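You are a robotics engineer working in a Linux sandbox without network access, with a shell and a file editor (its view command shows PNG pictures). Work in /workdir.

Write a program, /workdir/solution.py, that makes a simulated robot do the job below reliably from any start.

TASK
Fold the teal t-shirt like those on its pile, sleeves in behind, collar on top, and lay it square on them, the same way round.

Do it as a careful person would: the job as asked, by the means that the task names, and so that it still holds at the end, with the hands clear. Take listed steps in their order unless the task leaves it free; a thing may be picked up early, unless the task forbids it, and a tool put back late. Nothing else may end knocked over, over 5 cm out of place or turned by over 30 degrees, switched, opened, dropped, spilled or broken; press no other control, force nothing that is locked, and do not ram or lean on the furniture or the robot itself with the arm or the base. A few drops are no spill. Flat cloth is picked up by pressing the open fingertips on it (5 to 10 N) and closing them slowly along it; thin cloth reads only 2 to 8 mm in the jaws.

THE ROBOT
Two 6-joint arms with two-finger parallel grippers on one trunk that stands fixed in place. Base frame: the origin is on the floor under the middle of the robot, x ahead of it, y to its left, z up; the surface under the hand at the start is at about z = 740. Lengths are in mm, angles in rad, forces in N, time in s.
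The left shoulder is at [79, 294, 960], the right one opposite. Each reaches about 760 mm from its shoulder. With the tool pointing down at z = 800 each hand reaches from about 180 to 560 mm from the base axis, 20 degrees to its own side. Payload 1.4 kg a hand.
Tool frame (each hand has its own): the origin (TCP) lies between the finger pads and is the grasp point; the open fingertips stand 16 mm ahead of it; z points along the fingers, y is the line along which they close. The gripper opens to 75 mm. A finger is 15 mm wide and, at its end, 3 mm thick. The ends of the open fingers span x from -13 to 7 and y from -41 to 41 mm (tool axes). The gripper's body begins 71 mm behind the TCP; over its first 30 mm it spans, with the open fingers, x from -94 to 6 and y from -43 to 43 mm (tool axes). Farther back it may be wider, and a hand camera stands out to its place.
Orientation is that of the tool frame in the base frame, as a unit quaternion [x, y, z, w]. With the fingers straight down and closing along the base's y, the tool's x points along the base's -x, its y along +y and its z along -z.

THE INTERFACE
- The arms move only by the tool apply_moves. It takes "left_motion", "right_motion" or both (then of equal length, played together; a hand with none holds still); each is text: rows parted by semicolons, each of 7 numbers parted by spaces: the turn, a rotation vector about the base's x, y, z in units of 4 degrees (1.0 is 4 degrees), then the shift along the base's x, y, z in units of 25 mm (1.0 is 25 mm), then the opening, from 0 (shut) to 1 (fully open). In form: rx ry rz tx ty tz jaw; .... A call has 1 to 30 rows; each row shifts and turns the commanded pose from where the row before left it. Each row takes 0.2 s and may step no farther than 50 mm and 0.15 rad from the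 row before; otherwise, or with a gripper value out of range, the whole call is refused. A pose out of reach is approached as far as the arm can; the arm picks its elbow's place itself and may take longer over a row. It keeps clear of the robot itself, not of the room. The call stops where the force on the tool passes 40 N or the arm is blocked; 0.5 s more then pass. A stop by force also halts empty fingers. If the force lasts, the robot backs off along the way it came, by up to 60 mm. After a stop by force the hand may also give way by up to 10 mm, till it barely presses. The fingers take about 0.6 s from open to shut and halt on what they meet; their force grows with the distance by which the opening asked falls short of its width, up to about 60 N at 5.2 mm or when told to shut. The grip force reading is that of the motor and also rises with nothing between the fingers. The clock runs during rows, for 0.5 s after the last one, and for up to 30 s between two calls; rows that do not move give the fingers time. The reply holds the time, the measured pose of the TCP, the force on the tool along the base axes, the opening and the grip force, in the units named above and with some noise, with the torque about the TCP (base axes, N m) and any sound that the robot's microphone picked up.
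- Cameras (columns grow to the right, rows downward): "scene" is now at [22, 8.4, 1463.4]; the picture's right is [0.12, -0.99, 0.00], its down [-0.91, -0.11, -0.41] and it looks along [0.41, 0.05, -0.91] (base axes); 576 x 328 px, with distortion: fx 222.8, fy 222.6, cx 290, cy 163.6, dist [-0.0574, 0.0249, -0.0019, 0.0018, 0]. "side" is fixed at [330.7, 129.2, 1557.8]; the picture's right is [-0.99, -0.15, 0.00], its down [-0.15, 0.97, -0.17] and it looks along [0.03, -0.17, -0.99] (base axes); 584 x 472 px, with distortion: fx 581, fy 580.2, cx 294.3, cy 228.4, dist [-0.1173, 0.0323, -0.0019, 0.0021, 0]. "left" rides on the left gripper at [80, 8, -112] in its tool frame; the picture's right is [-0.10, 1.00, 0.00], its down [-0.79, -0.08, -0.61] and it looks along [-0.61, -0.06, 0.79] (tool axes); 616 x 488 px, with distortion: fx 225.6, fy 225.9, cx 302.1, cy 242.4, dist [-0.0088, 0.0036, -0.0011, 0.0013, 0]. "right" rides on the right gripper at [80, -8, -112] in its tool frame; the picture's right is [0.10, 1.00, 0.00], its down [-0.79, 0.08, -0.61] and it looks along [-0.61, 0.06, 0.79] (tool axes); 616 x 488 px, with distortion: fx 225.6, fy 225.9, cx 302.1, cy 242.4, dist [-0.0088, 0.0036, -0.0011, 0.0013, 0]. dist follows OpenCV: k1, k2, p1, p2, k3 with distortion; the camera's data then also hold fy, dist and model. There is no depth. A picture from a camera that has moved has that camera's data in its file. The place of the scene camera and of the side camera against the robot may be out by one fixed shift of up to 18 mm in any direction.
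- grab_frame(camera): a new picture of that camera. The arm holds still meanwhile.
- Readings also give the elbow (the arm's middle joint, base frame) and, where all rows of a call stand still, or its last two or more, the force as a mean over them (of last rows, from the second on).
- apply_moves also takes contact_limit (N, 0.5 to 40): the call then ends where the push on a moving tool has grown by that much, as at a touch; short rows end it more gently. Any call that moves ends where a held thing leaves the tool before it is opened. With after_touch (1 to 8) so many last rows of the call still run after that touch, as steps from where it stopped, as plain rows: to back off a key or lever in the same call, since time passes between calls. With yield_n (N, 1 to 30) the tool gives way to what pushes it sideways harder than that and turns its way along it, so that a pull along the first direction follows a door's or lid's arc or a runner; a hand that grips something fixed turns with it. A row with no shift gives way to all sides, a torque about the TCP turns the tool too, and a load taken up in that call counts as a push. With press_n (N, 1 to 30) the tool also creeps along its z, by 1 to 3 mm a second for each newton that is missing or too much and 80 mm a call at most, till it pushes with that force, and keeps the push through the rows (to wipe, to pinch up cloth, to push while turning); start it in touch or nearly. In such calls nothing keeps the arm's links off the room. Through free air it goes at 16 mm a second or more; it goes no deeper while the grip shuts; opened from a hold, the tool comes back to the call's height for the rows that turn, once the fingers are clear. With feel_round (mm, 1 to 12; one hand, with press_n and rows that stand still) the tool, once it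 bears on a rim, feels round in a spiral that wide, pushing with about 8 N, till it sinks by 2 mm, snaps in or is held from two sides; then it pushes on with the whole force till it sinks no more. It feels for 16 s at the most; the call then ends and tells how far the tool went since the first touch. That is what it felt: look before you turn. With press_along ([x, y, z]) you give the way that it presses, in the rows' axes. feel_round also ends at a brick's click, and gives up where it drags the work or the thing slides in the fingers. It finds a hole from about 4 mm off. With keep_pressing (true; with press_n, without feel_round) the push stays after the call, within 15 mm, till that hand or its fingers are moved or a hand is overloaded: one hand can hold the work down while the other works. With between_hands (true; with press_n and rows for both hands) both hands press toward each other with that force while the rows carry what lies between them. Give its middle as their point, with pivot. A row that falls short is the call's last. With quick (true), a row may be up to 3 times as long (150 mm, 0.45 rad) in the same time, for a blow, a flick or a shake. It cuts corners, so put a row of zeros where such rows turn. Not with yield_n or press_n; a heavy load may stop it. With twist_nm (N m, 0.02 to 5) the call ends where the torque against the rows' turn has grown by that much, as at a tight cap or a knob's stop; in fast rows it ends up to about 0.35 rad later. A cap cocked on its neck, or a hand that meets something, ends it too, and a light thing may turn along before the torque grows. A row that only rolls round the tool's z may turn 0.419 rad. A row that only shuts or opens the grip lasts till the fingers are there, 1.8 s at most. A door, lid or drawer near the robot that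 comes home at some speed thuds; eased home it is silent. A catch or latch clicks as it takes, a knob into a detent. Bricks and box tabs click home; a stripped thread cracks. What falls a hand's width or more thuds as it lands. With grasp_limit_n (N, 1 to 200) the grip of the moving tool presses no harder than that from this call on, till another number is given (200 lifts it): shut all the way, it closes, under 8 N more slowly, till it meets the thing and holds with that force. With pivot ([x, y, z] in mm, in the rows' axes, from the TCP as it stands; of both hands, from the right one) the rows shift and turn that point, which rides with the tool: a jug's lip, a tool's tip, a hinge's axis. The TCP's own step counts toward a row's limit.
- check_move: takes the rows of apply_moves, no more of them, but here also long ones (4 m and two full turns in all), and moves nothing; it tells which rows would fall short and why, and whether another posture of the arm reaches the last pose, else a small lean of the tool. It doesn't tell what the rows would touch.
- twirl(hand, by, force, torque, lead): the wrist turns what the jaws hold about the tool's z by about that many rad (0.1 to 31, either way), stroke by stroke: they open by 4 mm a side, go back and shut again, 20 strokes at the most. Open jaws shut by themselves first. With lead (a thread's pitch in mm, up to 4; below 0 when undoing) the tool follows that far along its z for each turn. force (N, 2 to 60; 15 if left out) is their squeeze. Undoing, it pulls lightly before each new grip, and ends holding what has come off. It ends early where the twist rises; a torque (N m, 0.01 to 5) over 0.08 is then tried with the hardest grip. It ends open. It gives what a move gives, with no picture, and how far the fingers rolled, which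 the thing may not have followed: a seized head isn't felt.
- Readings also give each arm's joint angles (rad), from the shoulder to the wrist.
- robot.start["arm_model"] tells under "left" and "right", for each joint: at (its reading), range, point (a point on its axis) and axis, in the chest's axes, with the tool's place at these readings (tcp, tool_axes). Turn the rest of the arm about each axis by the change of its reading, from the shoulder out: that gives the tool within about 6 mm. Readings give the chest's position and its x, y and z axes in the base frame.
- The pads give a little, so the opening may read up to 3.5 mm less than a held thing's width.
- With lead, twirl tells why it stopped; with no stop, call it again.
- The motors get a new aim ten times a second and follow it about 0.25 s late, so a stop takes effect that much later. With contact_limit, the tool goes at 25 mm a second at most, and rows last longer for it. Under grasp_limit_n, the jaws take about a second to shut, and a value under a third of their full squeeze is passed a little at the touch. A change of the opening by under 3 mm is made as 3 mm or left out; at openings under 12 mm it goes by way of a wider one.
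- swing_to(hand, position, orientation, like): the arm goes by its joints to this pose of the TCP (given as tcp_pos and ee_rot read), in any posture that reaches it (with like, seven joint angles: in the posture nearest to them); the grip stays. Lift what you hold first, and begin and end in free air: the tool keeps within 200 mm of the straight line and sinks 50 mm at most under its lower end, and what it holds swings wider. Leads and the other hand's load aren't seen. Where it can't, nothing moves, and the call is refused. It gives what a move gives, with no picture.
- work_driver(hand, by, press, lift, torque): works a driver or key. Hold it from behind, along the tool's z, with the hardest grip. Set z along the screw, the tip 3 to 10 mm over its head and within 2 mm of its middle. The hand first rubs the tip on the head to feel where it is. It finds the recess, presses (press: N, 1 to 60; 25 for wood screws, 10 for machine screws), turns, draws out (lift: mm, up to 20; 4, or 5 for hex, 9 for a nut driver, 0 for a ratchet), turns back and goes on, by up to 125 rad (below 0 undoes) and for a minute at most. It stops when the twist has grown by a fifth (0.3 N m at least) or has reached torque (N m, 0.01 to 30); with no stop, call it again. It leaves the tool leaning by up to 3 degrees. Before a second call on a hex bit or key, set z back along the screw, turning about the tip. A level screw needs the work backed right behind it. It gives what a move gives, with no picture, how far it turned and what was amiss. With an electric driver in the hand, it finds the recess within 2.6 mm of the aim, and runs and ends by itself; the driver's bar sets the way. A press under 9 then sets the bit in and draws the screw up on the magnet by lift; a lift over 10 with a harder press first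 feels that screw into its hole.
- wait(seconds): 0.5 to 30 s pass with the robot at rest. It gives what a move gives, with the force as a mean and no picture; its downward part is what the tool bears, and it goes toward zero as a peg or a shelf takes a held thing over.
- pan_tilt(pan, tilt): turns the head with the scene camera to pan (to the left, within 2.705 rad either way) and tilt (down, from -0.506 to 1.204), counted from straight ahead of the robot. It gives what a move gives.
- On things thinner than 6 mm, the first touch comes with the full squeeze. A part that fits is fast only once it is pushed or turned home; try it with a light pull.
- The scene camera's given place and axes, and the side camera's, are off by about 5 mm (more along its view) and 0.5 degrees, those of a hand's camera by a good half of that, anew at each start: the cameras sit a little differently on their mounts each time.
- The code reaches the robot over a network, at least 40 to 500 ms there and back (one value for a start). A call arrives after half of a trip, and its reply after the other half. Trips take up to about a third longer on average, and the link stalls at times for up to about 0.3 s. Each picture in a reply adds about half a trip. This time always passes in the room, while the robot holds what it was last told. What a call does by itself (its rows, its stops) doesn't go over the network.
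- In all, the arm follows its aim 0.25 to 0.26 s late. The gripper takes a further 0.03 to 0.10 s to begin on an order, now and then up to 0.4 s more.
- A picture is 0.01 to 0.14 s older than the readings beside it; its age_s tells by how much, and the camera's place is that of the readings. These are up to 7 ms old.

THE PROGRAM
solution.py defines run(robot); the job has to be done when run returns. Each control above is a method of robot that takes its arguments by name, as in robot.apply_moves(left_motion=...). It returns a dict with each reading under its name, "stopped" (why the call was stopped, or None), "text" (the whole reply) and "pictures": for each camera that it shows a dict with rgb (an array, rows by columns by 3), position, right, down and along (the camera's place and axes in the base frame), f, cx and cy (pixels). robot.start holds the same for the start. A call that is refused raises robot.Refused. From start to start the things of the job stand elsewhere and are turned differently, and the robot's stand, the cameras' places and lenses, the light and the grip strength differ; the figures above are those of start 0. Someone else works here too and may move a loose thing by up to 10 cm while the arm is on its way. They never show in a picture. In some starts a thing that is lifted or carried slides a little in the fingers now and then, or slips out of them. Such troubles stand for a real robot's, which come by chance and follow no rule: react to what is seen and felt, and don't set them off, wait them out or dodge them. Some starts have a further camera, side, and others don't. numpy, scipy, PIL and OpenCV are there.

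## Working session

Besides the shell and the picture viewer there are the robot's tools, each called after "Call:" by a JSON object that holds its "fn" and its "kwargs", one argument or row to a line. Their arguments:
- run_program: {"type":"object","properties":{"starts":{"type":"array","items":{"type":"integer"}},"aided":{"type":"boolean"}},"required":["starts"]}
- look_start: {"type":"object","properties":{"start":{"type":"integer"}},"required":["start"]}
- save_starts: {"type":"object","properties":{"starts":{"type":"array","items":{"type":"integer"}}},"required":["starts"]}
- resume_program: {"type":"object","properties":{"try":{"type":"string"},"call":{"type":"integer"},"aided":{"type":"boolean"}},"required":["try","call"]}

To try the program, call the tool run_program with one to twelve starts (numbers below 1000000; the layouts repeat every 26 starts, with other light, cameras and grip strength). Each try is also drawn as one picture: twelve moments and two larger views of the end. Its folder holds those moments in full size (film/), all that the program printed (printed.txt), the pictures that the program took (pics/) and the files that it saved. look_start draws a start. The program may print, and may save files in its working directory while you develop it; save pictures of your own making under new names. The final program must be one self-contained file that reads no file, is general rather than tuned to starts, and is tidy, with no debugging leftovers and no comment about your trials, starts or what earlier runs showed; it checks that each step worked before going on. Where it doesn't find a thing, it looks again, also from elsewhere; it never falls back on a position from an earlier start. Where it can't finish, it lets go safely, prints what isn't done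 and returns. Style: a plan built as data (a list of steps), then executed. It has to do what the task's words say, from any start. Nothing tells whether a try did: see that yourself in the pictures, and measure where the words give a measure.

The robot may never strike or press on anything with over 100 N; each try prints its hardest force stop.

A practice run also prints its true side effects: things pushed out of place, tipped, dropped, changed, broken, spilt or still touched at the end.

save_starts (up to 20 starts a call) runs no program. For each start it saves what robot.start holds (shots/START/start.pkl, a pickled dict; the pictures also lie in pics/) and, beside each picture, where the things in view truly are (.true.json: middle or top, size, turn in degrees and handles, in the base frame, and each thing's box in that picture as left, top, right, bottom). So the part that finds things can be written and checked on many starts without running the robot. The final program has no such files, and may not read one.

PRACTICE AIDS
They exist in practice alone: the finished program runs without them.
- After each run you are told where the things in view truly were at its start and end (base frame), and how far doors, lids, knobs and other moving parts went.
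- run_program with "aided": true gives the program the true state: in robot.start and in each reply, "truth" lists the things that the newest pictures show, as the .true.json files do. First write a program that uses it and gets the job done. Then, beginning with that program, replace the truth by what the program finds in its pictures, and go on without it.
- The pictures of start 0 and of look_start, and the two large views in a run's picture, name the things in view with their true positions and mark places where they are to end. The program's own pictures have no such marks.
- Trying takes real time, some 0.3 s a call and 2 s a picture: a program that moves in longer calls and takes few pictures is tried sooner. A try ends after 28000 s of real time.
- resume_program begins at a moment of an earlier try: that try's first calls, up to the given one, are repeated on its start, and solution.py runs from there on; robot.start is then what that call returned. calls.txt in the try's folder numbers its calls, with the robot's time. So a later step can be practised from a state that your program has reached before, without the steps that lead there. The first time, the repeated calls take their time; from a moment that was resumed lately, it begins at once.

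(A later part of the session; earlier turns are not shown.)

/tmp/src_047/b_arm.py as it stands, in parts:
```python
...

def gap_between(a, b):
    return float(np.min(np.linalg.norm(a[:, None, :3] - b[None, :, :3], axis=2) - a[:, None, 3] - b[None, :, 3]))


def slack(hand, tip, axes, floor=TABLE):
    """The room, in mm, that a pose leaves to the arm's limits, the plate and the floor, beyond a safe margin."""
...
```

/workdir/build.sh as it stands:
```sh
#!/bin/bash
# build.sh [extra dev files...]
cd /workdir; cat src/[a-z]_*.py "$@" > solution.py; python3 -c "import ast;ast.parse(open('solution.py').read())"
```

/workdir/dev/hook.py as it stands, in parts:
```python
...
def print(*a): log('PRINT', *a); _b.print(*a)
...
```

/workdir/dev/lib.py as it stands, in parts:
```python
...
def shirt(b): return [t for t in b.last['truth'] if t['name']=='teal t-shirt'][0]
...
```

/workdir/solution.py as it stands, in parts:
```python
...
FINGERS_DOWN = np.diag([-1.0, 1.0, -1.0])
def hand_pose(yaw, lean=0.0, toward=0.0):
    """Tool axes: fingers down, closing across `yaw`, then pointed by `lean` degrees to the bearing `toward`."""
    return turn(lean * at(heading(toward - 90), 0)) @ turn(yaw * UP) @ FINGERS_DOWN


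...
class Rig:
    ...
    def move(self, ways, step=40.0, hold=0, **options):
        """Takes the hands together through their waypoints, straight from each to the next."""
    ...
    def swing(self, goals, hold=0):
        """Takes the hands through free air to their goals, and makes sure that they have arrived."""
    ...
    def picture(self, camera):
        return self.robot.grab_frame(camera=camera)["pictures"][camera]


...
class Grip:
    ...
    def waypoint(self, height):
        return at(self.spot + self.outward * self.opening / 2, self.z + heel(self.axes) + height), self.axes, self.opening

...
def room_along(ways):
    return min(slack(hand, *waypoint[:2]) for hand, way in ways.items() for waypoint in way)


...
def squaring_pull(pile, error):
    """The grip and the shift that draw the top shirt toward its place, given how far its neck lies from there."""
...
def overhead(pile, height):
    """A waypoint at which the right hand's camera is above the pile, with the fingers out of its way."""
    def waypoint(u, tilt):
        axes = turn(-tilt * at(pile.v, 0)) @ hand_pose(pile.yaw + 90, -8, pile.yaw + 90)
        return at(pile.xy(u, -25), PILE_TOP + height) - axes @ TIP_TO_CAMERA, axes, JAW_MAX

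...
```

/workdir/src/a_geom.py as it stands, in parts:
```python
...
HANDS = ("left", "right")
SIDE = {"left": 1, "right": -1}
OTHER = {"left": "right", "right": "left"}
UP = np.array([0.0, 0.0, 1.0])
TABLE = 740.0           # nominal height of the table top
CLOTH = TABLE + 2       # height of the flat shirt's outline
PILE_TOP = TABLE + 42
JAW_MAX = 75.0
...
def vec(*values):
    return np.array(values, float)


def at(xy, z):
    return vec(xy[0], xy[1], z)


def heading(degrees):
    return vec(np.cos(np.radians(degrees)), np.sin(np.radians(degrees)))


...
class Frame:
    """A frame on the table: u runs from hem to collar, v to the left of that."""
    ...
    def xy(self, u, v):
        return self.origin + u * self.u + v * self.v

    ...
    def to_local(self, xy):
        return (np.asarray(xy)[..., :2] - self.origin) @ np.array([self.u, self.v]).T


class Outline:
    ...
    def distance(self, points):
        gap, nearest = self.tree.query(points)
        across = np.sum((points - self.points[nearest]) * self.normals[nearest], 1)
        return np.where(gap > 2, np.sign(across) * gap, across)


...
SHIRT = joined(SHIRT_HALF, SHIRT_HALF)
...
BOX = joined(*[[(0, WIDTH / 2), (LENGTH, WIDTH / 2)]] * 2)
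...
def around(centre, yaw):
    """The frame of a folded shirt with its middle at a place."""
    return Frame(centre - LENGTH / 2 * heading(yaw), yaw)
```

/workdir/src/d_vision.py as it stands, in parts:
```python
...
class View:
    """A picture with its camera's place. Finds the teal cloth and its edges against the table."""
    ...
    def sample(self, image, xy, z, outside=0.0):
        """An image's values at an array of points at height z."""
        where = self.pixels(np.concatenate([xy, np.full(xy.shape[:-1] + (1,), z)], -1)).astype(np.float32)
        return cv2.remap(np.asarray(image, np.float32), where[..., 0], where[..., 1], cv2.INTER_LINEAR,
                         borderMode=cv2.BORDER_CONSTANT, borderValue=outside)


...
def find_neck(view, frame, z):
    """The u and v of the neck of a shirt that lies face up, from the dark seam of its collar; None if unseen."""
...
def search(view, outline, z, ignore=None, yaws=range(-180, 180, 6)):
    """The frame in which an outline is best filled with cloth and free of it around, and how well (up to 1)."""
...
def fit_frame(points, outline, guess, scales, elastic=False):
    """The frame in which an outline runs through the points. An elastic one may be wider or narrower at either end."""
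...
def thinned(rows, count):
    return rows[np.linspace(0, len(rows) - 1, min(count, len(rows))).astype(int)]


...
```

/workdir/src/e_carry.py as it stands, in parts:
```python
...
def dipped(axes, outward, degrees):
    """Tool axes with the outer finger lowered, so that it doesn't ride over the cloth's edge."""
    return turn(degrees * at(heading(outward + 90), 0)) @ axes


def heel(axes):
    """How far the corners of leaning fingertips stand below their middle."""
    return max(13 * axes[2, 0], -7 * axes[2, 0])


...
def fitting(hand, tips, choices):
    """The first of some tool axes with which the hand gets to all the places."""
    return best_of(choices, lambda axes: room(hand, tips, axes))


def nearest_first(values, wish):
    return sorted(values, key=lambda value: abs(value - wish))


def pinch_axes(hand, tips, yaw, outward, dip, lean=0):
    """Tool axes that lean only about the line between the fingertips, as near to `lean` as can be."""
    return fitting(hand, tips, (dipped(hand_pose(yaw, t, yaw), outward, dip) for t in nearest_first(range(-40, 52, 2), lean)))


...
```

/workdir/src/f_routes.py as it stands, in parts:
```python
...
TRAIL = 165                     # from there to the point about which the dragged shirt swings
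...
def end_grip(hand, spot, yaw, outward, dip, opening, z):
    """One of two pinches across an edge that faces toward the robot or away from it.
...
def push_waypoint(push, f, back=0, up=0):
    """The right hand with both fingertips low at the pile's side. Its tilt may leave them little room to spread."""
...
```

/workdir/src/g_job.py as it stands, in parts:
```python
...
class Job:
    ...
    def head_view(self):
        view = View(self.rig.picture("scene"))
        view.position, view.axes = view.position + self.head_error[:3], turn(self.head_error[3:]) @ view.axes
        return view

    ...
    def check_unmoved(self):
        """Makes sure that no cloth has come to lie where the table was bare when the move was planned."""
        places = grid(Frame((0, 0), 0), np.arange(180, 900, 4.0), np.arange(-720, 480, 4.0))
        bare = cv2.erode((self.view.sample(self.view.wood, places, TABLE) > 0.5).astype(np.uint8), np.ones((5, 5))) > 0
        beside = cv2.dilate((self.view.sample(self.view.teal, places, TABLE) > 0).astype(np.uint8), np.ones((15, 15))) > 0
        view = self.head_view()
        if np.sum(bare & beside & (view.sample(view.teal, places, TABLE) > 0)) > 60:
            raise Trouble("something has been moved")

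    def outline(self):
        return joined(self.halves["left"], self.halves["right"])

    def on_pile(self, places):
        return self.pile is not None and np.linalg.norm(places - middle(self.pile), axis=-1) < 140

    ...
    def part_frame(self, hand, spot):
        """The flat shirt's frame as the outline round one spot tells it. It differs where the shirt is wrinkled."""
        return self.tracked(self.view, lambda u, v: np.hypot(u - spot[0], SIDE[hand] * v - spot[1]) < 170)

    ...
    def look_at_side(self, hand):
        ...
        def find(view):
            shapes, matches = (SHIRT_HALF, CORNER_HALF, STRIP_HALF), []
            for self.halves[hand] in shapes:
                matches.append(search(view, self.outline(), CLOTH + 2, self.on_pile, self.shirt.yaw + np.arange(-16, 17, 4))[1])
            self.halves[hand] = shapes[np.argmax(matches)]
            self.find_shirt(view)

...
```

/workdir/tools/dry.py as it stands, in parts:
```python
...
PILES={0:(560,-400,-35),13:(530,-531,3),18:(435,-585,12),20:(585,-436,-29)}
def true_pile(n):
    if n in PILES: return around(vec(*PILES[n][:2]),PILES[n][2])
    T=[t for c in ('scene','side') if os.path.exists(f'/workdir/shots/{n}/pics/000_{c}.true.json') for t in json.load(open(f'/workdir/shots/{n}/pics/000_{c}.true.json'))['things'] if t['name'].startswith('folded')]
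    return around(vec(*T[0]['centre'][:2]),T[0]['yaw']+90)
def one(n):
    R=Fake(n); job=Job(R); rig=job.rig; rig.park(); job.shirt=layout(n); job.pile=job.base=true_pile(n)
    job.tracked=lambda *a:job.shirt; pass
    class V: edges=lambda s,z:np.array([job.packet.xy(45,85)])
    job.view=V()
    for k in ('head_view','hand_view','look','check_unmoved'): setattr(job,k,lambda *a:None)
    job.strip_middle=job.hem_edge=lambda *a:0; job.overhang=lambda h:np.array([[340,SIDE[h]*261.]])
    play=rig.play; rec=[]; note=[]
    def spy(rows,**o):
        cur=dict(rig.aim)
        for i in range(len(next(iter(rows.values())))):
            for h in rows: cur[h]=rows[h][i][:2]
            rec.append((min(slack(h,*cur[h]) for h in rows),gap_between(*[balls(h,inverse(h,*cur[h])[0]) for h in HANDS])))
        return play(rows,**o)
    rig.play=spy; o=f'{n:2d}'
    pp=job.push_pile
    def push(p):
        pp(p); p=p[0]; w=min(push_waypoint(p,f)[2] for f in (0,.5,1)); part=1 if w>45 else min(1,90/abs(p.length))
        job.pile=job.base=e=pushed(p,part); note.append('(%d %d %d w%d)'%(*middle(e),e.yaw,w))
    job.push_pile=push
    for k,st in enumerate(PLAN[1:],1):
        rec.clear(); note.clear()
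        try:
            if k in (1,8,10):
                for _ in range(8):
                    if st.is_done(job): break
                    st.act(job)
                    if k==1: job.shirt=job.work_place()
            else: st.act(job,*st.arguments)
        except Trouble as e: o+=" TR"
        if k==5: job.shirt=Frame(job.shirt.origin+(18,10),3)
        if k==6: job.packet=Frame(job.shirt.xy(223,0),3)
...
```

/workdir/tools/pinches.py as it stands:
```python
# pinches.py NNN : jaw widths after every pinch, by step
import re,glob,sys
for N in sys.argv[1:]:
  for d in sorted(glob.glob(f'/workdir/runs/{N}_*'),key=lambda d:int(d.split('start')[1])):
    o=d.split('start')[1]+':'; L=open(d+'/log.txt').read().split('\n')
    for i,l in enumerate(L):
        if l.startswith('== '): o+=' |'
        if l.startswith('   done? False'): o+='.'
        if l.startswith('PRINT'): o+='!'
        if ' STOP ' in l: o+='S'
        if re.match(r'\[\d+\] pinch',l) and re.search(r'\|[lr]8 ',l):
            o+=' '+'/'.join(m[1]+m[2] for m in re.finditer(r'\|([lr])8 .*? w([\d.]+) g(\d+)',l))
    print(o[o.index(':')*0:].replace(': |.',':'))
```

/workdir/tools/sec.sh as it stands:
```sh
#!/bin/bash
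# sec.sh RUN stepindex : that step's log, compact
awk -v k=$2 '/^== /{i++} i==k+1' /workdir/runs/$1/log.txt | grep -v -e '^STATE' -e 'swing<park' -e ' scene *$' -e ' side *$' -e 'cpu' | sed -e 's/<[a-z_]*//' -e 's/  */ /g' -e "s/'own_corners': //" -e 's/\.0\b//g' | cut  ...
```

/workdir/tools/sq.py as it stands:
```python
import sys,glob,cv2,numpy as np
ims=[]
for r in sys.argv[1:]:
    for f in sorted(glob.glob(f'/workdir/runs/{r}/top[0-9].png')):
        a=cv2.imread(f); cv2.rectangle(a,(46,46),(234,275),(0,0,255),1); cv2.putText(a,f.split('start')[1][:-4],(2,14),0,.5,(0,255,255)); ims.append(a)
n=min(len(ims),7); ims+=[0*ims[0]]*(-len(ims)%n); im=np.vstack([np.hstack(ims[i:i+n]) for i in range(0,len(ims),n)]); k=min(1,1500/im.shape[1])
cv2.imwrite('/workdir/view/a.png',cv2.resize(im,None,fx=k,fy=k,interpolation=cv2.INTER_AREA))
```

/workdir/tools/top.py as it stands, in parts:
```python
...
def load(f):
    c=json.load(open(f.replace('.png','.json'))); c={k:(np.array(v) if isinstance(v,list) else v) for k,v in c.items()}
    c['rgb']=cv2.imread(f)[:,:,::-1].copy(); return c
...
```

```bash
cd /workdir && python3 - <<'E'
def sub(f,a,b,n=1):
    s=open(f).read(); assert s.count(a)>=1,(f,a); open(f,'w').write(s.replace(a,b) if n==0 else s.replace(a,b,n))
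g='''def gap_between(a, b):
    return float(np.min(np.linalg.norm(a[:, None, :3] - b[None, :, :3], axis=2) - a[:, None, 3] - b[None, :, 3]))


'''
sub('src/b_arm.py',g,''); sub('tools/dry.py','def true_pile',g+'def true_pile')
sub('src/a_geom.py','OTHER = {"left": "right", "right": "left"}\n','')
E
./build.sh; awk 'length>120{print FILENAME":"FNR": "$0}' src/*.py; python3 - <<'E'
exec(open('/workdir/solution.py').read())
for x in (340,415,490):
  for y in (-100,-200):
    o=''
    for yaw in (-15,15):
        p=around(vec(x,y),yaw)
        for e in ((5,30),(5,-30),(30,0)):
            g,s=squaring_pull(p,vec(*e)); w=g.waypoint(0)
            o+='%5.0f'%room_along({'right':[w,g.waypoint(70),(w[0]+at(s,8),w[1])]})
        o+=' o'+''.join('%4.0f'%slack('right',*overhead(p,h)[:2]) for h in (290,240))+' |'
    print(x,y,o)
E
```

```text
src/a_geom.py:117: COLLAR_SEAM = np.array([(0.0105 * v**2 + 9.4e-7 * v**4 - 52, v) for v in range(-54, 55, 3)])      # on the front, from the neck
src/d_vision.py:11:         self.lens = np.array([[picture["f"], 0, picture["cx"]], [0, picture.get("fy", picture["f"]), picture["cy"]], [0, 0, 1]])
src/d_vision.py:106:     seam = cv2.polylines(np.zeros((71, 141), np.float32), [np.int32(np.round(COLLAR_SEAM + centre)[:, ::-1])], False, 1, 2)
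src/d_vision.py:185:     rays = thinned(rays[(np.abs(SHIRT.distance(shirt.to_local(points))) < 25 + depth * prior[1] / 25) & (depth < 1200)], 220)
src/e_carry.py:12:         return at(self.spot + self.outward * self.opening / 2, self.z + heel(self.axes) + height), self.axes, self.opening
src/e_carry.py:61:     return fitting(hand, tips, (dipped(hand_pose(yaw, t, yaw), outward, dip) for t in nearest_first(range(-40, 52, 2), lean)))
src/e_carry.py:64: LEANS = np.array([hand_pose(0, t, d) @ FINGERS_DOWN.T for t in range(0, 60, 5) for d in range(0, 360, 15) if t or not d])
src/f_routes.py:86:     axes = pinch_axes(hand, [at(spot, TABLE), at(diagonal.xy(15, 0), TABLE + 70)], diagonal.yaw + 90, diagonal.yaw + 180, 3)
src/f_routes.py:91:     path += [(centre - TRAIL * heading(yaw), yaw) for yaw in np.linspace(first, last, int(abs(last - first) / 6) + 2)[1:]]
src/f_routes.py:96:         way.append((tip, fitting(hand, [tip], (hand_pose(roll, t, radial) for t in nearest_first(range(-30, 50, 3), 0))), 0))
src/f_routes.py:125:     askew = WIDTH / 2 * max(0, np.sin(np.radians(pile.yaw - start.yaw)))    # so far a trailing corner juts toward the pile
src/f_routes.py:211:         return room_along({"right": [push_waypoint(push, 0, 30, 70), push_waypoint(push, 0.5), push_waypoint(push, 1)]}) > -6
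src/g_job.py:55:         beside = cv2.dilate((self.view.sample(self.view.teal, places, TABLE) > 0).astype(np.uint8), np.ones((15, 15))) > 0
src/g_job.py:91:         self.packet = fit_frame(points[(np.abs(BOX.distance(local)) < 30) & (local[:, 0] < 190)], BOX, found, (20, 8, 4), True)
src/g_job.py:118:             rig.swing({h: (vec(x, s * y, z), hand_pose(s * yaw, lean, s * toward), JAW_MAX) for h, s in SIDE.items()}, hold=1)
src/g_job.py:183:             rig.move({h: [(tip + 6 * UP, axes, 0) for tip, axes, _ in way[passed::-1]] for h, way in ways.items()}, step=step)
src/g_job.py:226:         return max(np.linalg.norm(self.part_frame(h, spot).xy(*place) - frame.xy(*place)) for h, place in places.items())
src/g_job.py:267:                 matches.append(search(view, self.outline(), CLOTH + 2, self.on_pile, self.shirt.yaw + np.arange(-16, 17, 4))[1])
src/g_job.py:326:             cloth = self.shirt.to_local(places[(view.sample(view.garment, places, CLOTH) > 0.5) & ~self.on_pile(places)])
src/g_job.py:343:         grips = {h: end_grip(h, shirt.xy(u[h] + 26, v[h]), shirt.yaw, shirt.yaw + 180, 3.5, 40, TABLE + 3) for h in HANDS}
340 -100    70   32   16 o   1  17 |   58   27   -6 o   8  45 |
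340 -200    70   62   16 o  12  49 |   70   68   -6 o  33  72 |
415 -100    36   -1   70 o  11   4 |   -0    0   69 o  26  23 |
415 -200    49    3   70 o  18  23 |   15   14   69 o  21  58 |
490 -100     3    2   47 o  -2   7 |    1   -1   70 o   3   5 |
490 -200     2   -1   70 o  12   2 |    2    6   70 o  35  29 |
```

```bash
cd /workdir && python3 - <<'E'
def sub(f,a,b):
    f='src/'+f; s=open(f).read(); assert s.count(a)==1,(f,a); open(f,'w').write(s.replace(a,b))
sub('a_geom.py','''COLLAR_SEAM = np.array([(0.0105 * v**2 + 9.4e-7 * v**4 - 52, v) for v in range(-54, 55, 3)])      # on the front, from the neck''','''# The seam of the collar's front, from the neck.
COLLAR_SEAM = np.array([(0.0105 * v**2 + 9.4e-7 * v**4 - 52, v) for v in range(-54, 55, 3)])''')
sub('d_vision.py','''        self.lens = np.array([[picture["f"], 0, picture["cx"]], [0, picture.get("fy", picture["f"]), picture["cy"]], [0, 0, 1]])
''','''        fx, fy = picture["f"], picture.get("fy", picture["f"])
        self.lens = np.array([[fx, 0, picture["cx"]], [0, fy, picture["cy"]], [0, 0, 1]])
''')
sub('d_vision.py','''    seam = cv2.polylines(np.zeros((71, 141), np.float32), [np.int32(np.round(COLLAR_SEAM + centre)[:, ::-1])], False, 1, 2)
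''','''    seam = np.zeros((71, 141), np.float32)
    cv2.polylines(seam, [np.round(COLLAR_SEAM + centre)[:, ::-1].astype(np.int32)], False, 1, 2)
''')
sub('d_vision.py','''    rays = thinned(rays[(np.abs(SHIRT.distance(shirt.to_local(points))) < 25 + depth * prior[1] / 25) & (depth < 1200)], 220)
''','''    near = np.abs(SHIRT.distance(shirt.to_local(points))) < 25 + depth * prior[1] / 25
    rays = thinned(rays[near & (depth < 1200)], 220)
''')
sub('e_carry.py','''        return at(self.spot + self.outward * self.opening / 2, self.z + heel(self.axes) + height), self.axes, self.opening
''','''        between = self.spot + self.outward * self.opening / 2
        return at(between, self.z + heel(self.axes) + height), self.axes, self.opening
''')
sub('e_carry.py','''    return fitting(hand, tips, (dipped(hand_pose(yaw, t, yaw), outward, dip) for t in nearest_first(range(-40, 52, 2), lean)))
''','''    leans = nearest_first(range(-40, 52, 2), lean)
    return fitting(hand, tips, (dipped(hand_pose(yaw, t, yaw), outward, dip) for t in leans))
''')
sub('e_carry.py','''LEANS = np.array([hand_pose(0, t, d) @ FINGERS_DOWN.T for t in range(0, 60, 5) for d in range(0, 360, 15) if t or not d])''','''LEANS = np.array([hand_pose(0, lean, toward) @ FINGERS_DOWN.T
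                  for lean in range(0, 60, 5) for toward in range(0, 360, 15) if lean or not toward])''')
sub('f_routes.py','''    axes = pinch_axes(hand, [at(spot, TABLE), at(diagonal.xy(15, 0), TABLE + 70)], diagonal.yaw + 90, diagonal.yaw + 180, 3)
''','''    tips = [at(spot, TABLE), at(diagonal.xy(15, 0), TABLE + 70)]
    axes = pinch_axes(hand, tips, diagonal.yaw + 90, diagonal.yaw + 180, 3)
''')
sub('f_routes.py','''    path += [(centre - TRAIL * heading(yaw), yaw) for yaw in np.linspace(first, last, int(abs(last - first) / 6) + 2)[1:]]
''','''    yaws = np.linspace(first, last, int(abs(last - first) / 6) + 2)[1:]
    path += [(centre - TRAIL * heading(yaw), yaw) for yaw in yaws]
''')
sub('f_routes.py','''        way.append((tip, fitting(hand, [tip], (hand_pose(roll, t, radial) for t in nearest_first(range(-30, 50, 3), 0))), 0))
''','''        choices = (hand_pose(roll, lean, radial) for lean in nearest_first(range(-30, 50, 3), 0))
        way.append((tip, fitting(hand, [tip], choices), 0))
''')
sub('f_routes.py','''# so far a trailing corner juts toward the pile''','''# so far a corner juts toward the pile''')
sub('f_routes.py','''        return room_along({"right": [push_waypoint(push, 0, 30, 70), push_waypoint(push, 0.5), push_waypoint(push, 1)]}) > -6
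''','''        way = [push_waypoint(push, 0, 30, 70), push_waypoint(push, 0.5), push_waypoint(push, 1)]
        return room_along({"right": way}) > -6
''')
sub('g_job.py','''        bare = cv2.erode((self.view.sample(self.view.wood, places, TABLE) > 0.5).astype(np.uint8), np.ones((5, 5))) > 0
        beside = cv2.dilate((self.view.sample(self.view.teal, places, TABLE) > 0).astype(np.uint8), np.ones((15, 15))) > 0
        view = self.head_view()
        if np.sum(bare & beside & (view.sample(view.teal, places, TABLE) > 0)) > 60:''','''        before, now = self.view, self.head_view()
        bare = cv2.erode((before.sample(before.wood, places, TABLE) > 0.5).astype(np.uint8), np.ones((5, 5))) > 0
        beside = cv2.dilate((before.sample(before.teal, places, TABLE) > 0).astype(np.uint8), np.ones((15, 15))) > 0
        if np.sum(bare & beside & (now.sample(now.teal, places, TABLE) > 0)) > 60:''')
sub('g_job.py','''        self.packet = fit_frame(points[(np.abs(BOX.distance(local)) < 30) & (local[:, 0] < 190)], BOX, found, (20, 8, 4), True)
''','''        points = points[(np.abs(BOX.distance(local)) < 30) & (local[:, 0] < 190)]
        self.packet = fit_frame(points, BOX, found, (20, 8, 4), elastic=True)
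''')
sub('g_job.py','''            rig.swing({h: (vec(x, s * y, z), hand_pose(s * yaw, lean, s * toward), JAW_MAX) for h, s in SIDE.items()}, hold=1)
''','''            goals = {h: (vec(x, s * y, z), hand_pose(s * yaw, lean, s * toward), JAW_MAX) for h, s in SIDE.items()}
            rig.swing(goals, hold=1)
''')
sub('g_job.py','''            rig.move({h: [(tip + 6 * UP, axes, 0) for tip, axes, _ in way[passed::-1]] for h, way in ways.items()}, step=step)
''','''            back = {h: [(tip + 6 * UP, axes, 0) for tip, axes, _ in way[passed::-1]] for h, way in ways.items()}
            rig.move(back, step=step)
''')
sub('g_job.py','''        return max(np.linalg.norm(self.part_frame(h, spot).xy(*place) - frame.xy(*place)) for h, place in places.items())''','''        return max(np.linalg.norm(self.part_frame(h, spot).xy(*uv) - frame.xy(*uv)) for h, uv in places.items())''')
sub('g_job.py','''            for self.halves[hand] in shapes:
                matches.append(search(view, self.outline(), CLOTH + 2, self.on_pile, self.shirt.yaw + np.arange(-16, 17, 4))[1])
''','''            yaws = self.shirt.yaw + np.arange(-16, 17, 4)
            for shape in shapes:
                self.halves[hand] = shape
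                matches.append(search(view, self.outline(), CLOTH + 2, self.on_pile, yaws)[1])
''')
sub('g_job.py','''            cloth = self.shirt.to_local(places[(view.sample(view.garment, places, CLOTH) > 0.5) & ~self.on_pile(places)])
''','''            covered = (view.sample(view.garment, places, CLOTH) > 0.5) & ~self.on_pile(places)
            cloth = self.shirt.to_local(places[covered])
''')
sub('g_job.py','''        grips = {h: end_grip(h, shirt.xy(u[h] + 26, v[h]), shirt.yaw, shirt.yaw + 180, 3.5, 40, TABLE + 3) for h in HANDS}
''','''        grips = {h: end_grip(h, shirt.xy(u[h] + 26, v[h]), shirt.yaw, shirt.yaw + 180, 3.5, 40, TABLE + 3)
                 for h in HANDS}
''')
E
awk 'length>120{print FILENAME":"FNR}' src/*.py; ./build.sh; python3 -m pyflakes solution.py 2>&1 | head -5; python3 - <<'E'
import pickle
exec(open('/workdir/solution.py').read())
for s in (43,54,48):
    p=pickle.load(open(f'/workdir/runs/047_start{s}/top1.pkl','rb')); print(find_neck(View(p),Frame(p['pile'][:2],p['pile'][2]),PILE_TOP+8))
E
sed -i 's/job.strip_middle=job.hem_edge=lambda \*a:0;/job.hem_edge=lambda *a:0; job.side_edge=lambda f,u,s,z:80*s; job.neck=vec(222,25);/; s/k in (1,8,10)/k in (1,8,11)/' tools/dry.py; sed -n '40,60p' tools/dry.py | cut -c1-200; timeout 500 python3 tools/dry.py 1 5 9 2>&1 | cut -c1-250
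```

```text
python3.13: No module named pyflakes
[227. -32.]
[223.  38.]
[214.  23.]
                    st.act(job)
                    if k==1: job.shirt=job.work_place()
            else: st.act(job,*st.arguments)
        except Trouble as e: o+=" TR"
        if k==5: job.shirt=Frame(job.shirt.origin+(18,10),3)
        if k==6: job.packet=Frame(job.shirt.xy(223,0),3)
        if k==7: job.packet=Frame(job.packet.origin+(22,8),job.packet.yaw-5)
        m=np.min(rec,0) if rec else (99,99); o+=f' |{m[0]:.0f} {m[1]:.0f} '+''.join(note)
    return o
if __name__=='__main__':
    from multiprocessing import Pool
    for o in Pool().imap(one,list(map(int,sys.argv[1:] or range(26)))): print(o)
 1 |99 99  |-2 282  |-1 396  |2 276  |-3 338  |0 47  |0 348  |3 545 (380 -305 -17 w75)(404 -160 -2 w75) |0 59  |24 505  |-4 351 (395 -229 -14 w75)(385 -299 -2 w75)(408 -499 15 w75)
 5 |27 346  |1 300  |-7 409  |1 252  |-7 362  |0 46  |0 315  |3 546 (443 -260 22 w75)(423 -162 2 w75) |0 54  |1 507  |26 317 (439 -229 26 w75)(459 -457 -16 w75)
 9 |99 99  |3 313  |2 403  |2 249  |-8 336  |0 47  |0 283  |4 510 (372 -536 -15 w75)(415 -162 2 w75) |0 54  |9 506  |11 330 (434 -301 14 w75)(421 -416 -27 w75)
```

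```bash
cd /workdir && ./build.sh dev/hook.py
```

```text
(no output)
```

Call:
{"fn": "run_program", "kwargs": {
  "starts": [130,131,133,134,135,136,138,139,140,141,142,154],
  "aided": false
}}

```text
start 130: the program ran to its end; ended at 461 s after 268 calls; force stops 0; side effects: none; picture: runs/050_start130/film.png
truly, at the start (base frame, mm): teal t-shirt middle [473.0, 32.0, 742.0], its own corners (two of the hem, then the upper outer ends) [[245.0, -138.0, 742.0], [239.0, 195.0, 742.0], [583.0, 287.0, 743.0], [592.0, -218.0, 743.0]], the middle of its top edge [676.0, 36.0, 742.0], 100% lying open
truly, at the end (base frame, mm): teal t-shirt middle [538.0, -415.0, 791.0], its own corners (two of the hem, then the upper outer ends) [[631.0, -436.0, 788.0], [573.0, -497.0, 787.0], [597.0, -410.0, 803.0], [534.0, -487.0, 784.0]], the middle of its top edge [617.0, -493.0, 764.0], 26% lying open
turn the right hem corner in: the cloth has slipped from the fingers

start 131: the program ran to its end; ended at 342 s after 199 calls; force stops 0; side effects: none; picture: runs/050_start131/film.png
truly, at the start (base frame, mm): teal t-shirt middle [485.0, -4.0, 742.0], its own corners (two of the hem, then the upper outer ends) [[277.0, -199.0, 742.0], [234.0, 131.0, 742.0], [567.0, 261.0, 743.0], [631.0, -240.0, 743.0]], the middle of its top edge [686.0, 22.0, 742.0], 100% lying open; folded teal t-shirt middle [403.0, -489.0, 771.0], turned -59.0 degrees; folded teal t-shirt middle [408.0, -484.0, 750.0], turned -62.0 degrees
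truly, at the end (base frame, mm): teal t-shirt middle [394.0, -492.0, 795.0], its own corners (two of the hem, then the upper outer ends) [[480.0, -445.0, 792.0], [445.0, -510.0, 790.0], [436.0, -429.0, 799.0], [445.0, -535.0, 803.0]], the middle of its top edge [512.0, -471.0, 782.0], 28% lying open; folded teal t-shirt middle [400.0, -490.0, 771.0], turned -81.0 degrees; folded teal t-shirt middle [410.0, -485.0, 750.0], turned -81.0 degrees

start 133: the program ran to its end; ended at 355 s after 196 calls; force stops 0; side effects: none; picture: runs/050_start133/film.png
truly, at the start (base frame, mm): teal t-shirt middle [425.0, -92.0, 742.0], its own corners (two of the hem, then the upper outer ends) [[214.0, -284.0, 742.0], [176.0, 47.0, 742.0], [511.0, 171.0, 743.0], [568.0, -330.0, 743.0]], the middle of its top edge [627.0, -69.0, 742.0], 100% lying open; folded teal t-shirt middle [382.0, -457.0, 771.0], turned -67.0 degrees; folded teal t-shirt middle [390.0, -450.0, 750.0], turned -69.0 degrees
truly, at the end (base frame, mm): teal t-shirt middle [370.0, -455.0, 796.0], its own corners (two of the hem, then the upper outer ends) [[461.0, -420.0, 786.0], [430.0, -462.0, 800.0], [405.0, -395.0, 805.0], [427.0, -492.0, 803.0]], the middle of its top edge [479.0, -431.0, 783.0], 28% lying open; folded teal t-shirt middle [388.0, -456.0, 771.0], turned -78.0 degrees; folded teal t-shirt middle [394.0, -450.0, 750.0], turned -78.0 degrees

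start 134: the program ran to its end; ended at 364 s after 206 calls; force stops 0; side effects: none; picture: runs/050_start134/film.png
truly, at the start (base frame, mm): teal t-shirt middle [508.0, -12.0, 742.0], its own corners (two of the hem, then the upper outer ends) [[314.0, -221.0, 742.0], [248.0, 105.0, 742.0], [570.0, 258.0, 743.0], [671.0, -236.0, 743.0]], the middle of its top edge [707.0, 29.0, 742.0], 100% lying open; folded teal t-shirt middle [352.0, -499.0, 771.0], turned -88.0 degrees; folded teal t-shirt middle [362.0, -494.0, 750.0], turned -91.0 degrees
truly, at the end (base frame, mm): teal t-shirt middle [347.0, -494.0, 796.0], its own corners (two of the hem, then the upper outer ends) [[441.0, -451.0, 787.0], [396.0, -520.0, 795.0], [400.0, -456.0, 800.0], [386.0, -555.0, 799.0]], the middle of its top edge [466.0, -507.0, 783.0], 28% lying open; folded teal t-shirt middle [359.0, -499.0, 771.0], turned -97.0 degrees; folded teal t-shirt middle [365.0, -506.0, 750.0], turned -97.0 degrees

start 135: the program ran to its end; ended at 391 s after 216 calls; force stops 0; side effects: none; picture: runs/050_start135/film.png
truly, at the start (base frame, mm): teal t-shirt middle [459.0, -104.0, 742.0], its own corners (two of the hem, then the upper outer ends) [[221.0, -261.0, 742.0], [235.0, 72.0, 742.0], [585.0, 143.0, 743.0], [563.0, -361.0, 743.0]], the middle of its top edge [662.0, -113.0, 742.0], 100% lying open; folded teal t-shirt middle [457.0, -447.0, 771.0], turned -104.0 degrees; folded teal t-shirt middle [466.0, -447.0, 750.0], turned -106.0 degrees
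truly, at the end (base frame, mm): teal t-shirt middle [451.0, -437.0, 793.0], its own corners (two of the hem, then the upper outer ends) [[536.0, -409.0, 787.0], [530.0, -492.0, 792.0], [496.0, -395.0, 807.0], [493.0, -494.0, 791.0]], the middle of its top edge [565.0, -459.0, 783.0], 29% lying open; folded teal t-shirt middle [469.0, -443.0, 771.0], turned -105.0 degrees; folded teal t-shirt middle [475.0, -450.0, 750.0], turned -106.0 degrees

start 136: the program ran to its end; ended at 353 s after 203 calls; force stops 0; side effects: none; picture: runs/050_start136/film.png
truly, at the start (base frame, mm): teal t-shirt middle [426.0, 129.0, 742.0], its own corners (two of the hem, then the upper outer ends) [[173.0, -2.0, 742.0], [221.0, 328.0, 742.0], [576.0, 362.0, 743.0], [503.0, -137.0, 743.0]], the middle of its top edge [627.0, 100.0, 742.0], 100% lying open; folded teal t-shirt middle [424.0, -302.0, 771.0], turned -109.0 degrees; folded teal t-shirt middle [434.0, -300.0, 750.0], turned -112.0 degrees
truly, at the end (base frame, mm): teal t-shirt middle [419.0, -296.0, 796.0], its own corners (two of the hem, then the upper outer ends) [[506.0, -302.0, 789.0], [486.0, -339.0, 794.0], [477.0, -273.0, 802.0], [431.0, -359.0, 791.0]], the middle of its top edge [526.0, -344.0, 783.0], 28% lying open; folded teal t-shirt middle [429.0, -301.0, 771.0], turned -111.0 degrees; folded teal t-shirt middle [437.0, -304.0, 750.0], turned -113.0 degrees
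turn the right hem corner in: the cloth has slipped from the fingers

start 138: the program ran to its end; ended at 276 s after 180 calls; force stops 0; side effects: none; picture: runs/050_start138/film.png
truly, at the start (base frame, mm): teal t-shirt middle [499.0, 13.0, 742.0], its own corners (two of the hem, then the upper outer ends) [[260.0, -142.0, 742.0], [276.0, 190.0, 742.0], [626.0, 259.0, 743.0], [601.0, -245.0, 743.0]], the middle of its top edge [702.0, 3.0, 742.0], 100% lying open; folded teal t-shirt middle [456.0, -390.0, 771.0], turned -67.0 degrees; folded teal t-shirt middle [464.0, -382.0, 750.0], turned -70.0 degrees
truly, at the end (base frame, mm): teal t-shirt middle [443.0, -391.0, 795.0], its own corners (two of the hem, then the upper outer ends) [[513.0, -350.0, 789.0], [509.0, -419.0, 788.0], [475.0, -336.0, 803.0], [499.0, -430.0, 803.0]], the middle of its top edge [559.0, -367.0, 783.0], 29% lying open; folded teal t-shirt middle [457.0, -388.0, 771.0], turned -78.0 degrees; folded teal t-shirt middle [467.0, -382.0, 750.0], turned -77.0 degrees

start 139: the program ran to its end; ended at 318 s after 198 calls; force stops 0; side effects: none; picture: runs/050_start139/film.png
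truly, at the start (base frame, mm): teal t-shirt middle [490.0, 33.0, 742.0], its own corners (two of the hem, then the upper outer ends) [[254.0, -126.0, 742.0], [264.0, 207.0, 742.0], [613.0, 282.0, 743.0], [597.0, -223.0, 743.0]], the middle of its top edge [693.0, 27.0, 742.0], 100% lying open; folded teal t-shirt middle [423.0, -406.0, 771.0], turned -117.0 degrees; folded teal t-shirt middle [432.0, -403.0, 750.0], turned -119.0 degrees
truly, at the end (base frame, mm): teal t-shirt middle [421.0, -399.0, 797.0], its own corners (two of the hem, then the upper outer ends) [[495.0, -437.0, 792.0], [457.0, -448.0, 787.0], [494.0, -375.0, 803.0], [433.0, -460.0, 799.0]], the middle of its top edge [522.0, -456.0, 783.0], 27% lying open; folded teal t-shirt middle [429.0, -403.0, 771.0], turned -121.0 degrees; folded teal t-shirt middle [434.0, -403.0, 750.0], turned -122.0 degrees

start 140: the program ran to its end; ended at 356 s after 212 calls; force stops 0; side effects: none; picture: runs/050_start140/film.png
truly, at the start (base frame, mm): teal t-shirt middle [442.0, -106.0, 742.0], its own corners (two of the hem, then the upper outer ends) [[221.0, -286.0, 742.0], [201.0, 46.0, 742.0], [541.0, 153.0, 743.0], [572.0, -350.0, 743.0]], the middle of its top edge [645.0, -93.0, 742.0], 100% lying open; folded teal t-shirt middle [508.0, -469.0, 771.0], turned -102.0 degrees; folded teal t-shirt middle [518.0, -471.0, 750.0], turned -105.0 degrees
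truly, at the end (base frame, mm): teal t-shirt middle [500.0, -484.0, 796.0], its own corners (two of the hem, then the upper outer ends) [[586.0, -447.0, 787.0], [549.0, -521.0, 796.0], [541.0, -475.0, 800.0], [517.0, -538.0, 803.0]], the middle of its top edge [608.0, -503.0, 783.0], 27% lying open; folded teal t-shirt middle [511.0, -474.0, 771.0], turned -98.0 degrees; folded teal t-shirt middle [520.0, -484.0, 750.0], turned -100.0 degrees

start 141: the program ran to its end; ended at 416 s after 215 calls; force stops 0; side effects: none; picture: runs/050_start141/film.png
truly, at the start (base frame, mm): teal t-shirt middle [472.0, 37.0, 742.0], its own corners (two of the hem, then the upper outer ends) [[229.0, -113.0, 742.0], [253.0, 219.0, 742.0], [604.0, 280.0, 743.0], [569.0, -223.0, 743.0]], the middle of its top edge [674.0, 22.0, 742.0], 100% lying open; folded teal t-shirt middle [324.0, -495.0, 771.0], turned -72.0 degrees; folded teal t-shirt middle [333.0, -484.0, 750.0], turned -74.0 degrees
truly, at the end (base frame, mm): teal t-shirt middle [305.0, -506.0, 796.0], its own corners (two of the hem, then the upper outer ends) [[393.0, -456.0, 790.0], [374.0, -531.0, 794.0], [345.0, -450.0, 800.0], [344.0, -559.0, 799.0]], the middle of its top edge [420.0, -499.0, 783.0], 28% lying open; folded teal t-shirt middle [315.0, -500.0, 771.0], turned -82.0 degrees; folded teal t-shirt middle [324.0, -495.0, 750.0], turned -83.0 degrees
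turn the right hem corner in: the cloth has slipped from the fingers

start 142: the program ran to its end; ended at 311 s after 197 calls; force stops 0; side effects: none; picture: runs/050_start142/film.png
truly, at the start (base frame, mm): teal t-shirt middle [452.0, -47.0, 742.0], its own corners (two of the hem, then the upper outer ends) [[229.0, -225.0, 742.0], [212.0, 108.0, 742.0], [554.0, 211.0, 743.0], [580.0, -293.0, 743.0]], the middle of its top edge [655.0, -36.0, 742.0], 100% lying open; folded teal t-shirt middle [463.0, -567.0, 771.0], turned -108.0 degrees; folded teal t-shirt middle [473.0, -566.0, 750.0], turned -111.0 degrees
truly, at the end (base frame, mm): teal t-shirt middle [452.0, -567.0, 794.0], its own corners (two of the hem, then the upper outer ends) [[532.0, -521.0, 791.0], [513.0, -631.0, 786.0], [511.0, -533.0, 799.0], [486.0, -634.0, 801.0]], the middle of its top edge [573.0, -599.0, 783.0], 30% lying open; folded teal t-shirt middle [464.0, -570.0, 771.0], turned -100.0 degrees; folded teal t-shirt middle [473.0, -577.0, 750.0], turned -103.0 degrees

start 154: the program ran to its end; ended at 338 s after 180 calls; force stops 0; side effects: none; picture: runs/050_start154/film.png
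truly, at the start (base frame, mm): teal t-shirt middle [460.0, -55.0, 742.0], its own corners (two of the hem, then the upper outer ends) [[235.0, -230.0, 742.0], [222.0, 102.0, 742.0], [565.0, 202.0, 743.0], [585.0, -302.0, 743.0]], the middle of its top edge [663.0, -47.0, 742.0], 100% lying open; folded teal t-shirt middle [360.0, -378.0, 771.0], turned -86.0 degrees; folded teal t-shirt middle [372.0, -371.0, 750.0], turned -89.0 degrees
truly, at the end (base frame, mm): teal t-shirt middle [360.0, -380.0, 796.0], its own corners (two of the hem, then the upper outer ends) [[433.0, -347.0, 790.0], [409.0, -421.0, 803.0], [415.0, -339.0, 804.0], [395.0, -434.0, 803.0]], the middle of its top edge [478.0, -380.0, 778.0], 28% lying open; folded teal t-shirt middle [359.0, -376.0, 771.0], turned -93.0 degrees; folded teal t-shirt middle [374.0, -378.0, 750.0], turned -91.0 degrees
```

```bash
cd /workdir && grep -H NECK runs/050_*/log.txt | sed 's/runs.050_start//; s/.log.txt: *NECK//' | paste -sd' '; python3 tools/pinches.py 050 | cut -c1-200; python3 tools/sq.py '050_*'
```

```text
130 [11. 28.] 130 [13. 14.] 131 [14.  8.] 133 [-3.  7.] 134 [7. 3.] 135 [-3. 12.] 136 [7. 0.] 138 [7. 2.] 139 [9. 4.] 140 [ 7. -2.] 141 [  7. -10.] 142 [ 11. -12.] 154 [16. -3.]
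130: |. l3.2/r2.4 |. l2.4 |. l1.6 |. r1.6S!. r1.6 |. r1.6 |. l3.6/r4.8 |. l7.2 |...... |. l8.0/r6.8 |. r4.4 |....
131: | |. l0.0 l2.2 |. l1.5 |. r2.6 |. r2.2 |. l3.7/r4.4 |. l2.6 |.. |. l6.7/r6.7 | |...
133: |. l2.6/r3.2 |. l0.0 l4.6 |. l2.0 |. r0.0 r5.2 |. r2.0 |. l4.9/r4.6 |. l5.5 |. |. l6.7/r6.7 | |.
134: |. l2.5/r3.8. l2.8/r2.9. l2.8/r2.5 |. l2.4 |. l1.3 |. r2.2 |. r1.8 |. l3.5/r3.7 |. l7.2 |. |. l7.6/r7.4 | |.
135: |. l3.1/r3.8. l2.4/r3.8 |. l0.0 l3.1 |. l1.8 |. r2.1 |. r1.4 |. l4.2/r4.2 |. l5.2 |.. |. l7.7/r8.4 | |..
136: |. l2.4/r2.4 |. l1.2 |. l0.0 l3.6 |. r1.2S!. r2.0 |. r1.6 |. l2.0/r5.2 |. l2.4 |. |. l7.2/r7.6 | |.
138: | |. l2.0 |. l1.3 |. r0.0 r3.3 |. r2.6 |. l3.3/r4.8 |. l7.3 |. |. l7.9/r7.9 | |.
139: | |. l1.5 |. l1.9 |. r0.0 r4.6 |. r1.5 |. l2.5/r6.3 |. l5.2 |.. |. l2.3/r6.5 l6.5 | |..
140: |. l2.1/r2.7 |. l0.0 l2.3 |. l1.3 |. r1.7 |. r1.3 |. l2.5/r3.0 |. l2.7 |... |. l7.0/r8.0 | |..
141: |. l3.6/r2.7 |. l2.6 |. l1.9 |. r1.9S!. r2.4 |. r2.6 |. l3.7/r5.4 |. l5.3 |.. |. l6.6/r7.8 | |...
142: |. l3.2/r2.9 |. l2.6 |. l1.8 |. r1.9 |. r1.8 |. l2.6/r3.7 |. l7.5 |... |. l6.7/r7.0 | |.
154: |. l2.4/r3.3 |. l1.3 |. l1.5 |. r2.9 |. r1.8 |. l4.8/r3.1 |. l6.4 |. |. l7.3/r7.5 | |.
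```

View /workdir/view/a.png

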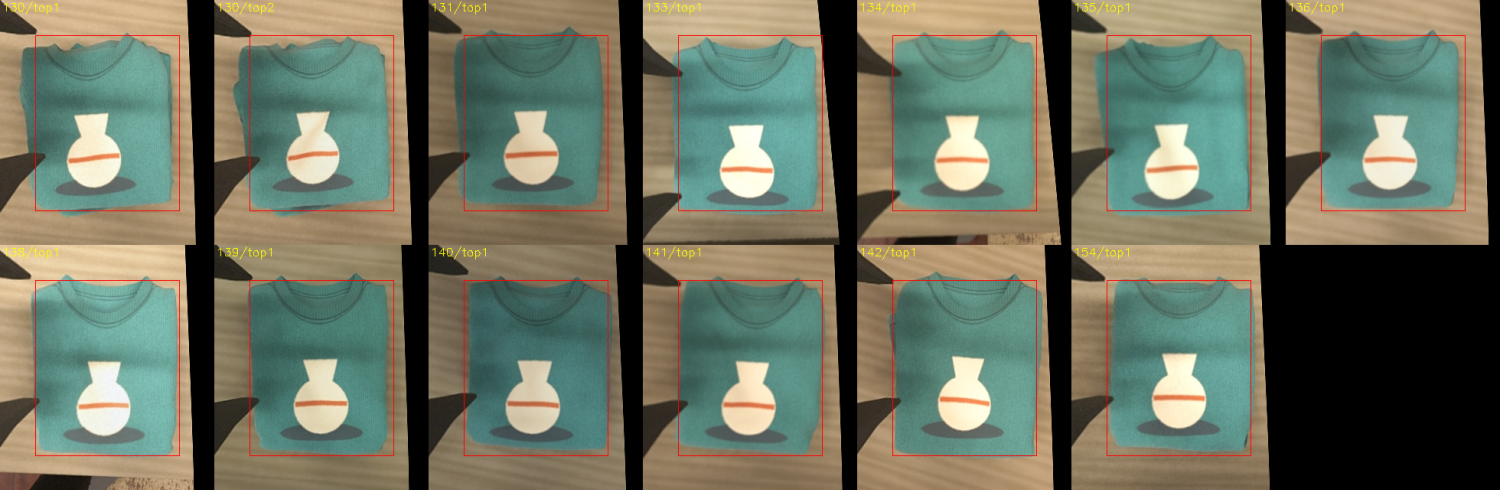

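```bash
cd /workdir && tools/sec.sh 050_start130 11 190 | grep -v "swing<park\|check_unmoved\|head_view" | cut -c1-190; ls runs/050_start130/film; python3 - <<'E'
import cv2; a=cv2.imread('/workdir/runs/050_start130/film.png'); print(a.shape)
E
```

```text
== slide the pile back
 done? False
 est shirt [246. 29.] -2; packet [514. 63.] -185; pile [ 411. -142.] 17; base [ 411. -142.] 17; home [ 563. -403.] -34
[238] swing t=393 |r26 [331 -33 819] e[-5 -3 -5] F[ 0 -0 0] w74.4 g0
[240] push_pile t=394 |r4 [332 -33 751] e[-5 -3 -3] F[-0 1 0] w74.4 g0
[241] push_pile t=398 |r19 [ 346 -153 749] e[-5 -0 -5] F[-0 2 -1] w74.4 g0
[242] push_pile t=400 |r6 [ 328 -137 835] e[-6 -3 -4] F[-0 0 -0] w74.4 g0
 done? False
 est shirt [246. 29.] -2; packet [514. 63.] -185; pile [ 447. -219.] 36; base [ 441. -218.] 36; home [ 563. -403.] -34
[245] swing t=414 |r29 [ 370 -110 821] e[-4 -2 -3] F[0 1 0] w74.4 g0
[247] push_pile t=416 |r4 [ 370 -111 751] e[-3 -3 -3] F[ 0 -0 1] w74.4 g0
[248] push_pile t=420 |r19 [ 474 -244 749] e[-5 1 -5] F[-3 0 -1] w74.4 g0
[249] push_pile t=422 |r6 [ 465 -225 833] e[-5 -3 -6] F[ 1 0 -2] w74.4 g0
 done? False
 est shirt [246. 29.] -2; packet [514. 63.] -185; pile [ 524. -364.] 19; base [ 523. -333.] 20; home [ 563. -403.] -34
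[252] swing t=434 |r26 [ 494 -207 821] e[-4 -2 -3] F[1 0 0] w74.4 g0
[254] push_pile t=435 |r4 [ 494 -207 751] e[-4 -2 -3] F[-0 -1 1] w74.4 g0
[255] push_pile t=440 |r19 [ 565 -370 752] e[-3 4 -2] F[-3 1 2] w74.4 g0
[256] push_pile t=441 |r6 [ 566 -353 838] e[-4 -4 -6] F[3 0 0] w74.4 g0
 done? False
 est shirt [246. 29.] -2; packet [514. 63.] -185; pile [ 539. -505.] -1; base [ 539. -459.] -1; home [ 563. -403.] -34
[259] swing t=449 |r11 [ 480 -589 825] e[-4 -3 -3] F[-2 -0 0] w36.8 g0
[261] push_pile t=451 |r4 [ 482 -590 754] e[-2 -4 -3] F[-3 2 0] w73.6 g0
[262] push_pile t=455 |r19 [ 456 -450 749] e[-5 -5 -5] F[ 2 -2 0] w73.6 g0
[263] push_pile t=457 |r6 [ 444 -468 834] e[-4 -3 -5] F[ 0 0 -2] w73.6 g0
 done? True
 est shirt [246. 29.] -2; packet [514. 63.] -185; pile [ 541. -416.] -33; base [ 565. -379.] -33; home [ 563. -403.] -34
 est shirt [246. 29.] -2; packet [514. 63.] -185; pile [ 541. -416.] -33; base [ 565. -379.] -33; home [ 563. -403.] -34
wall 1853.411375284195
00_0s.png
01_50s.png
02_110s.png
03_158s.png
04_217s.png
05_256s.png
06_308s.png
07_357s.png
08_386s.png
09_414s.png
10_450s.png
11_461s.png
(1000, 1280, 3)
```

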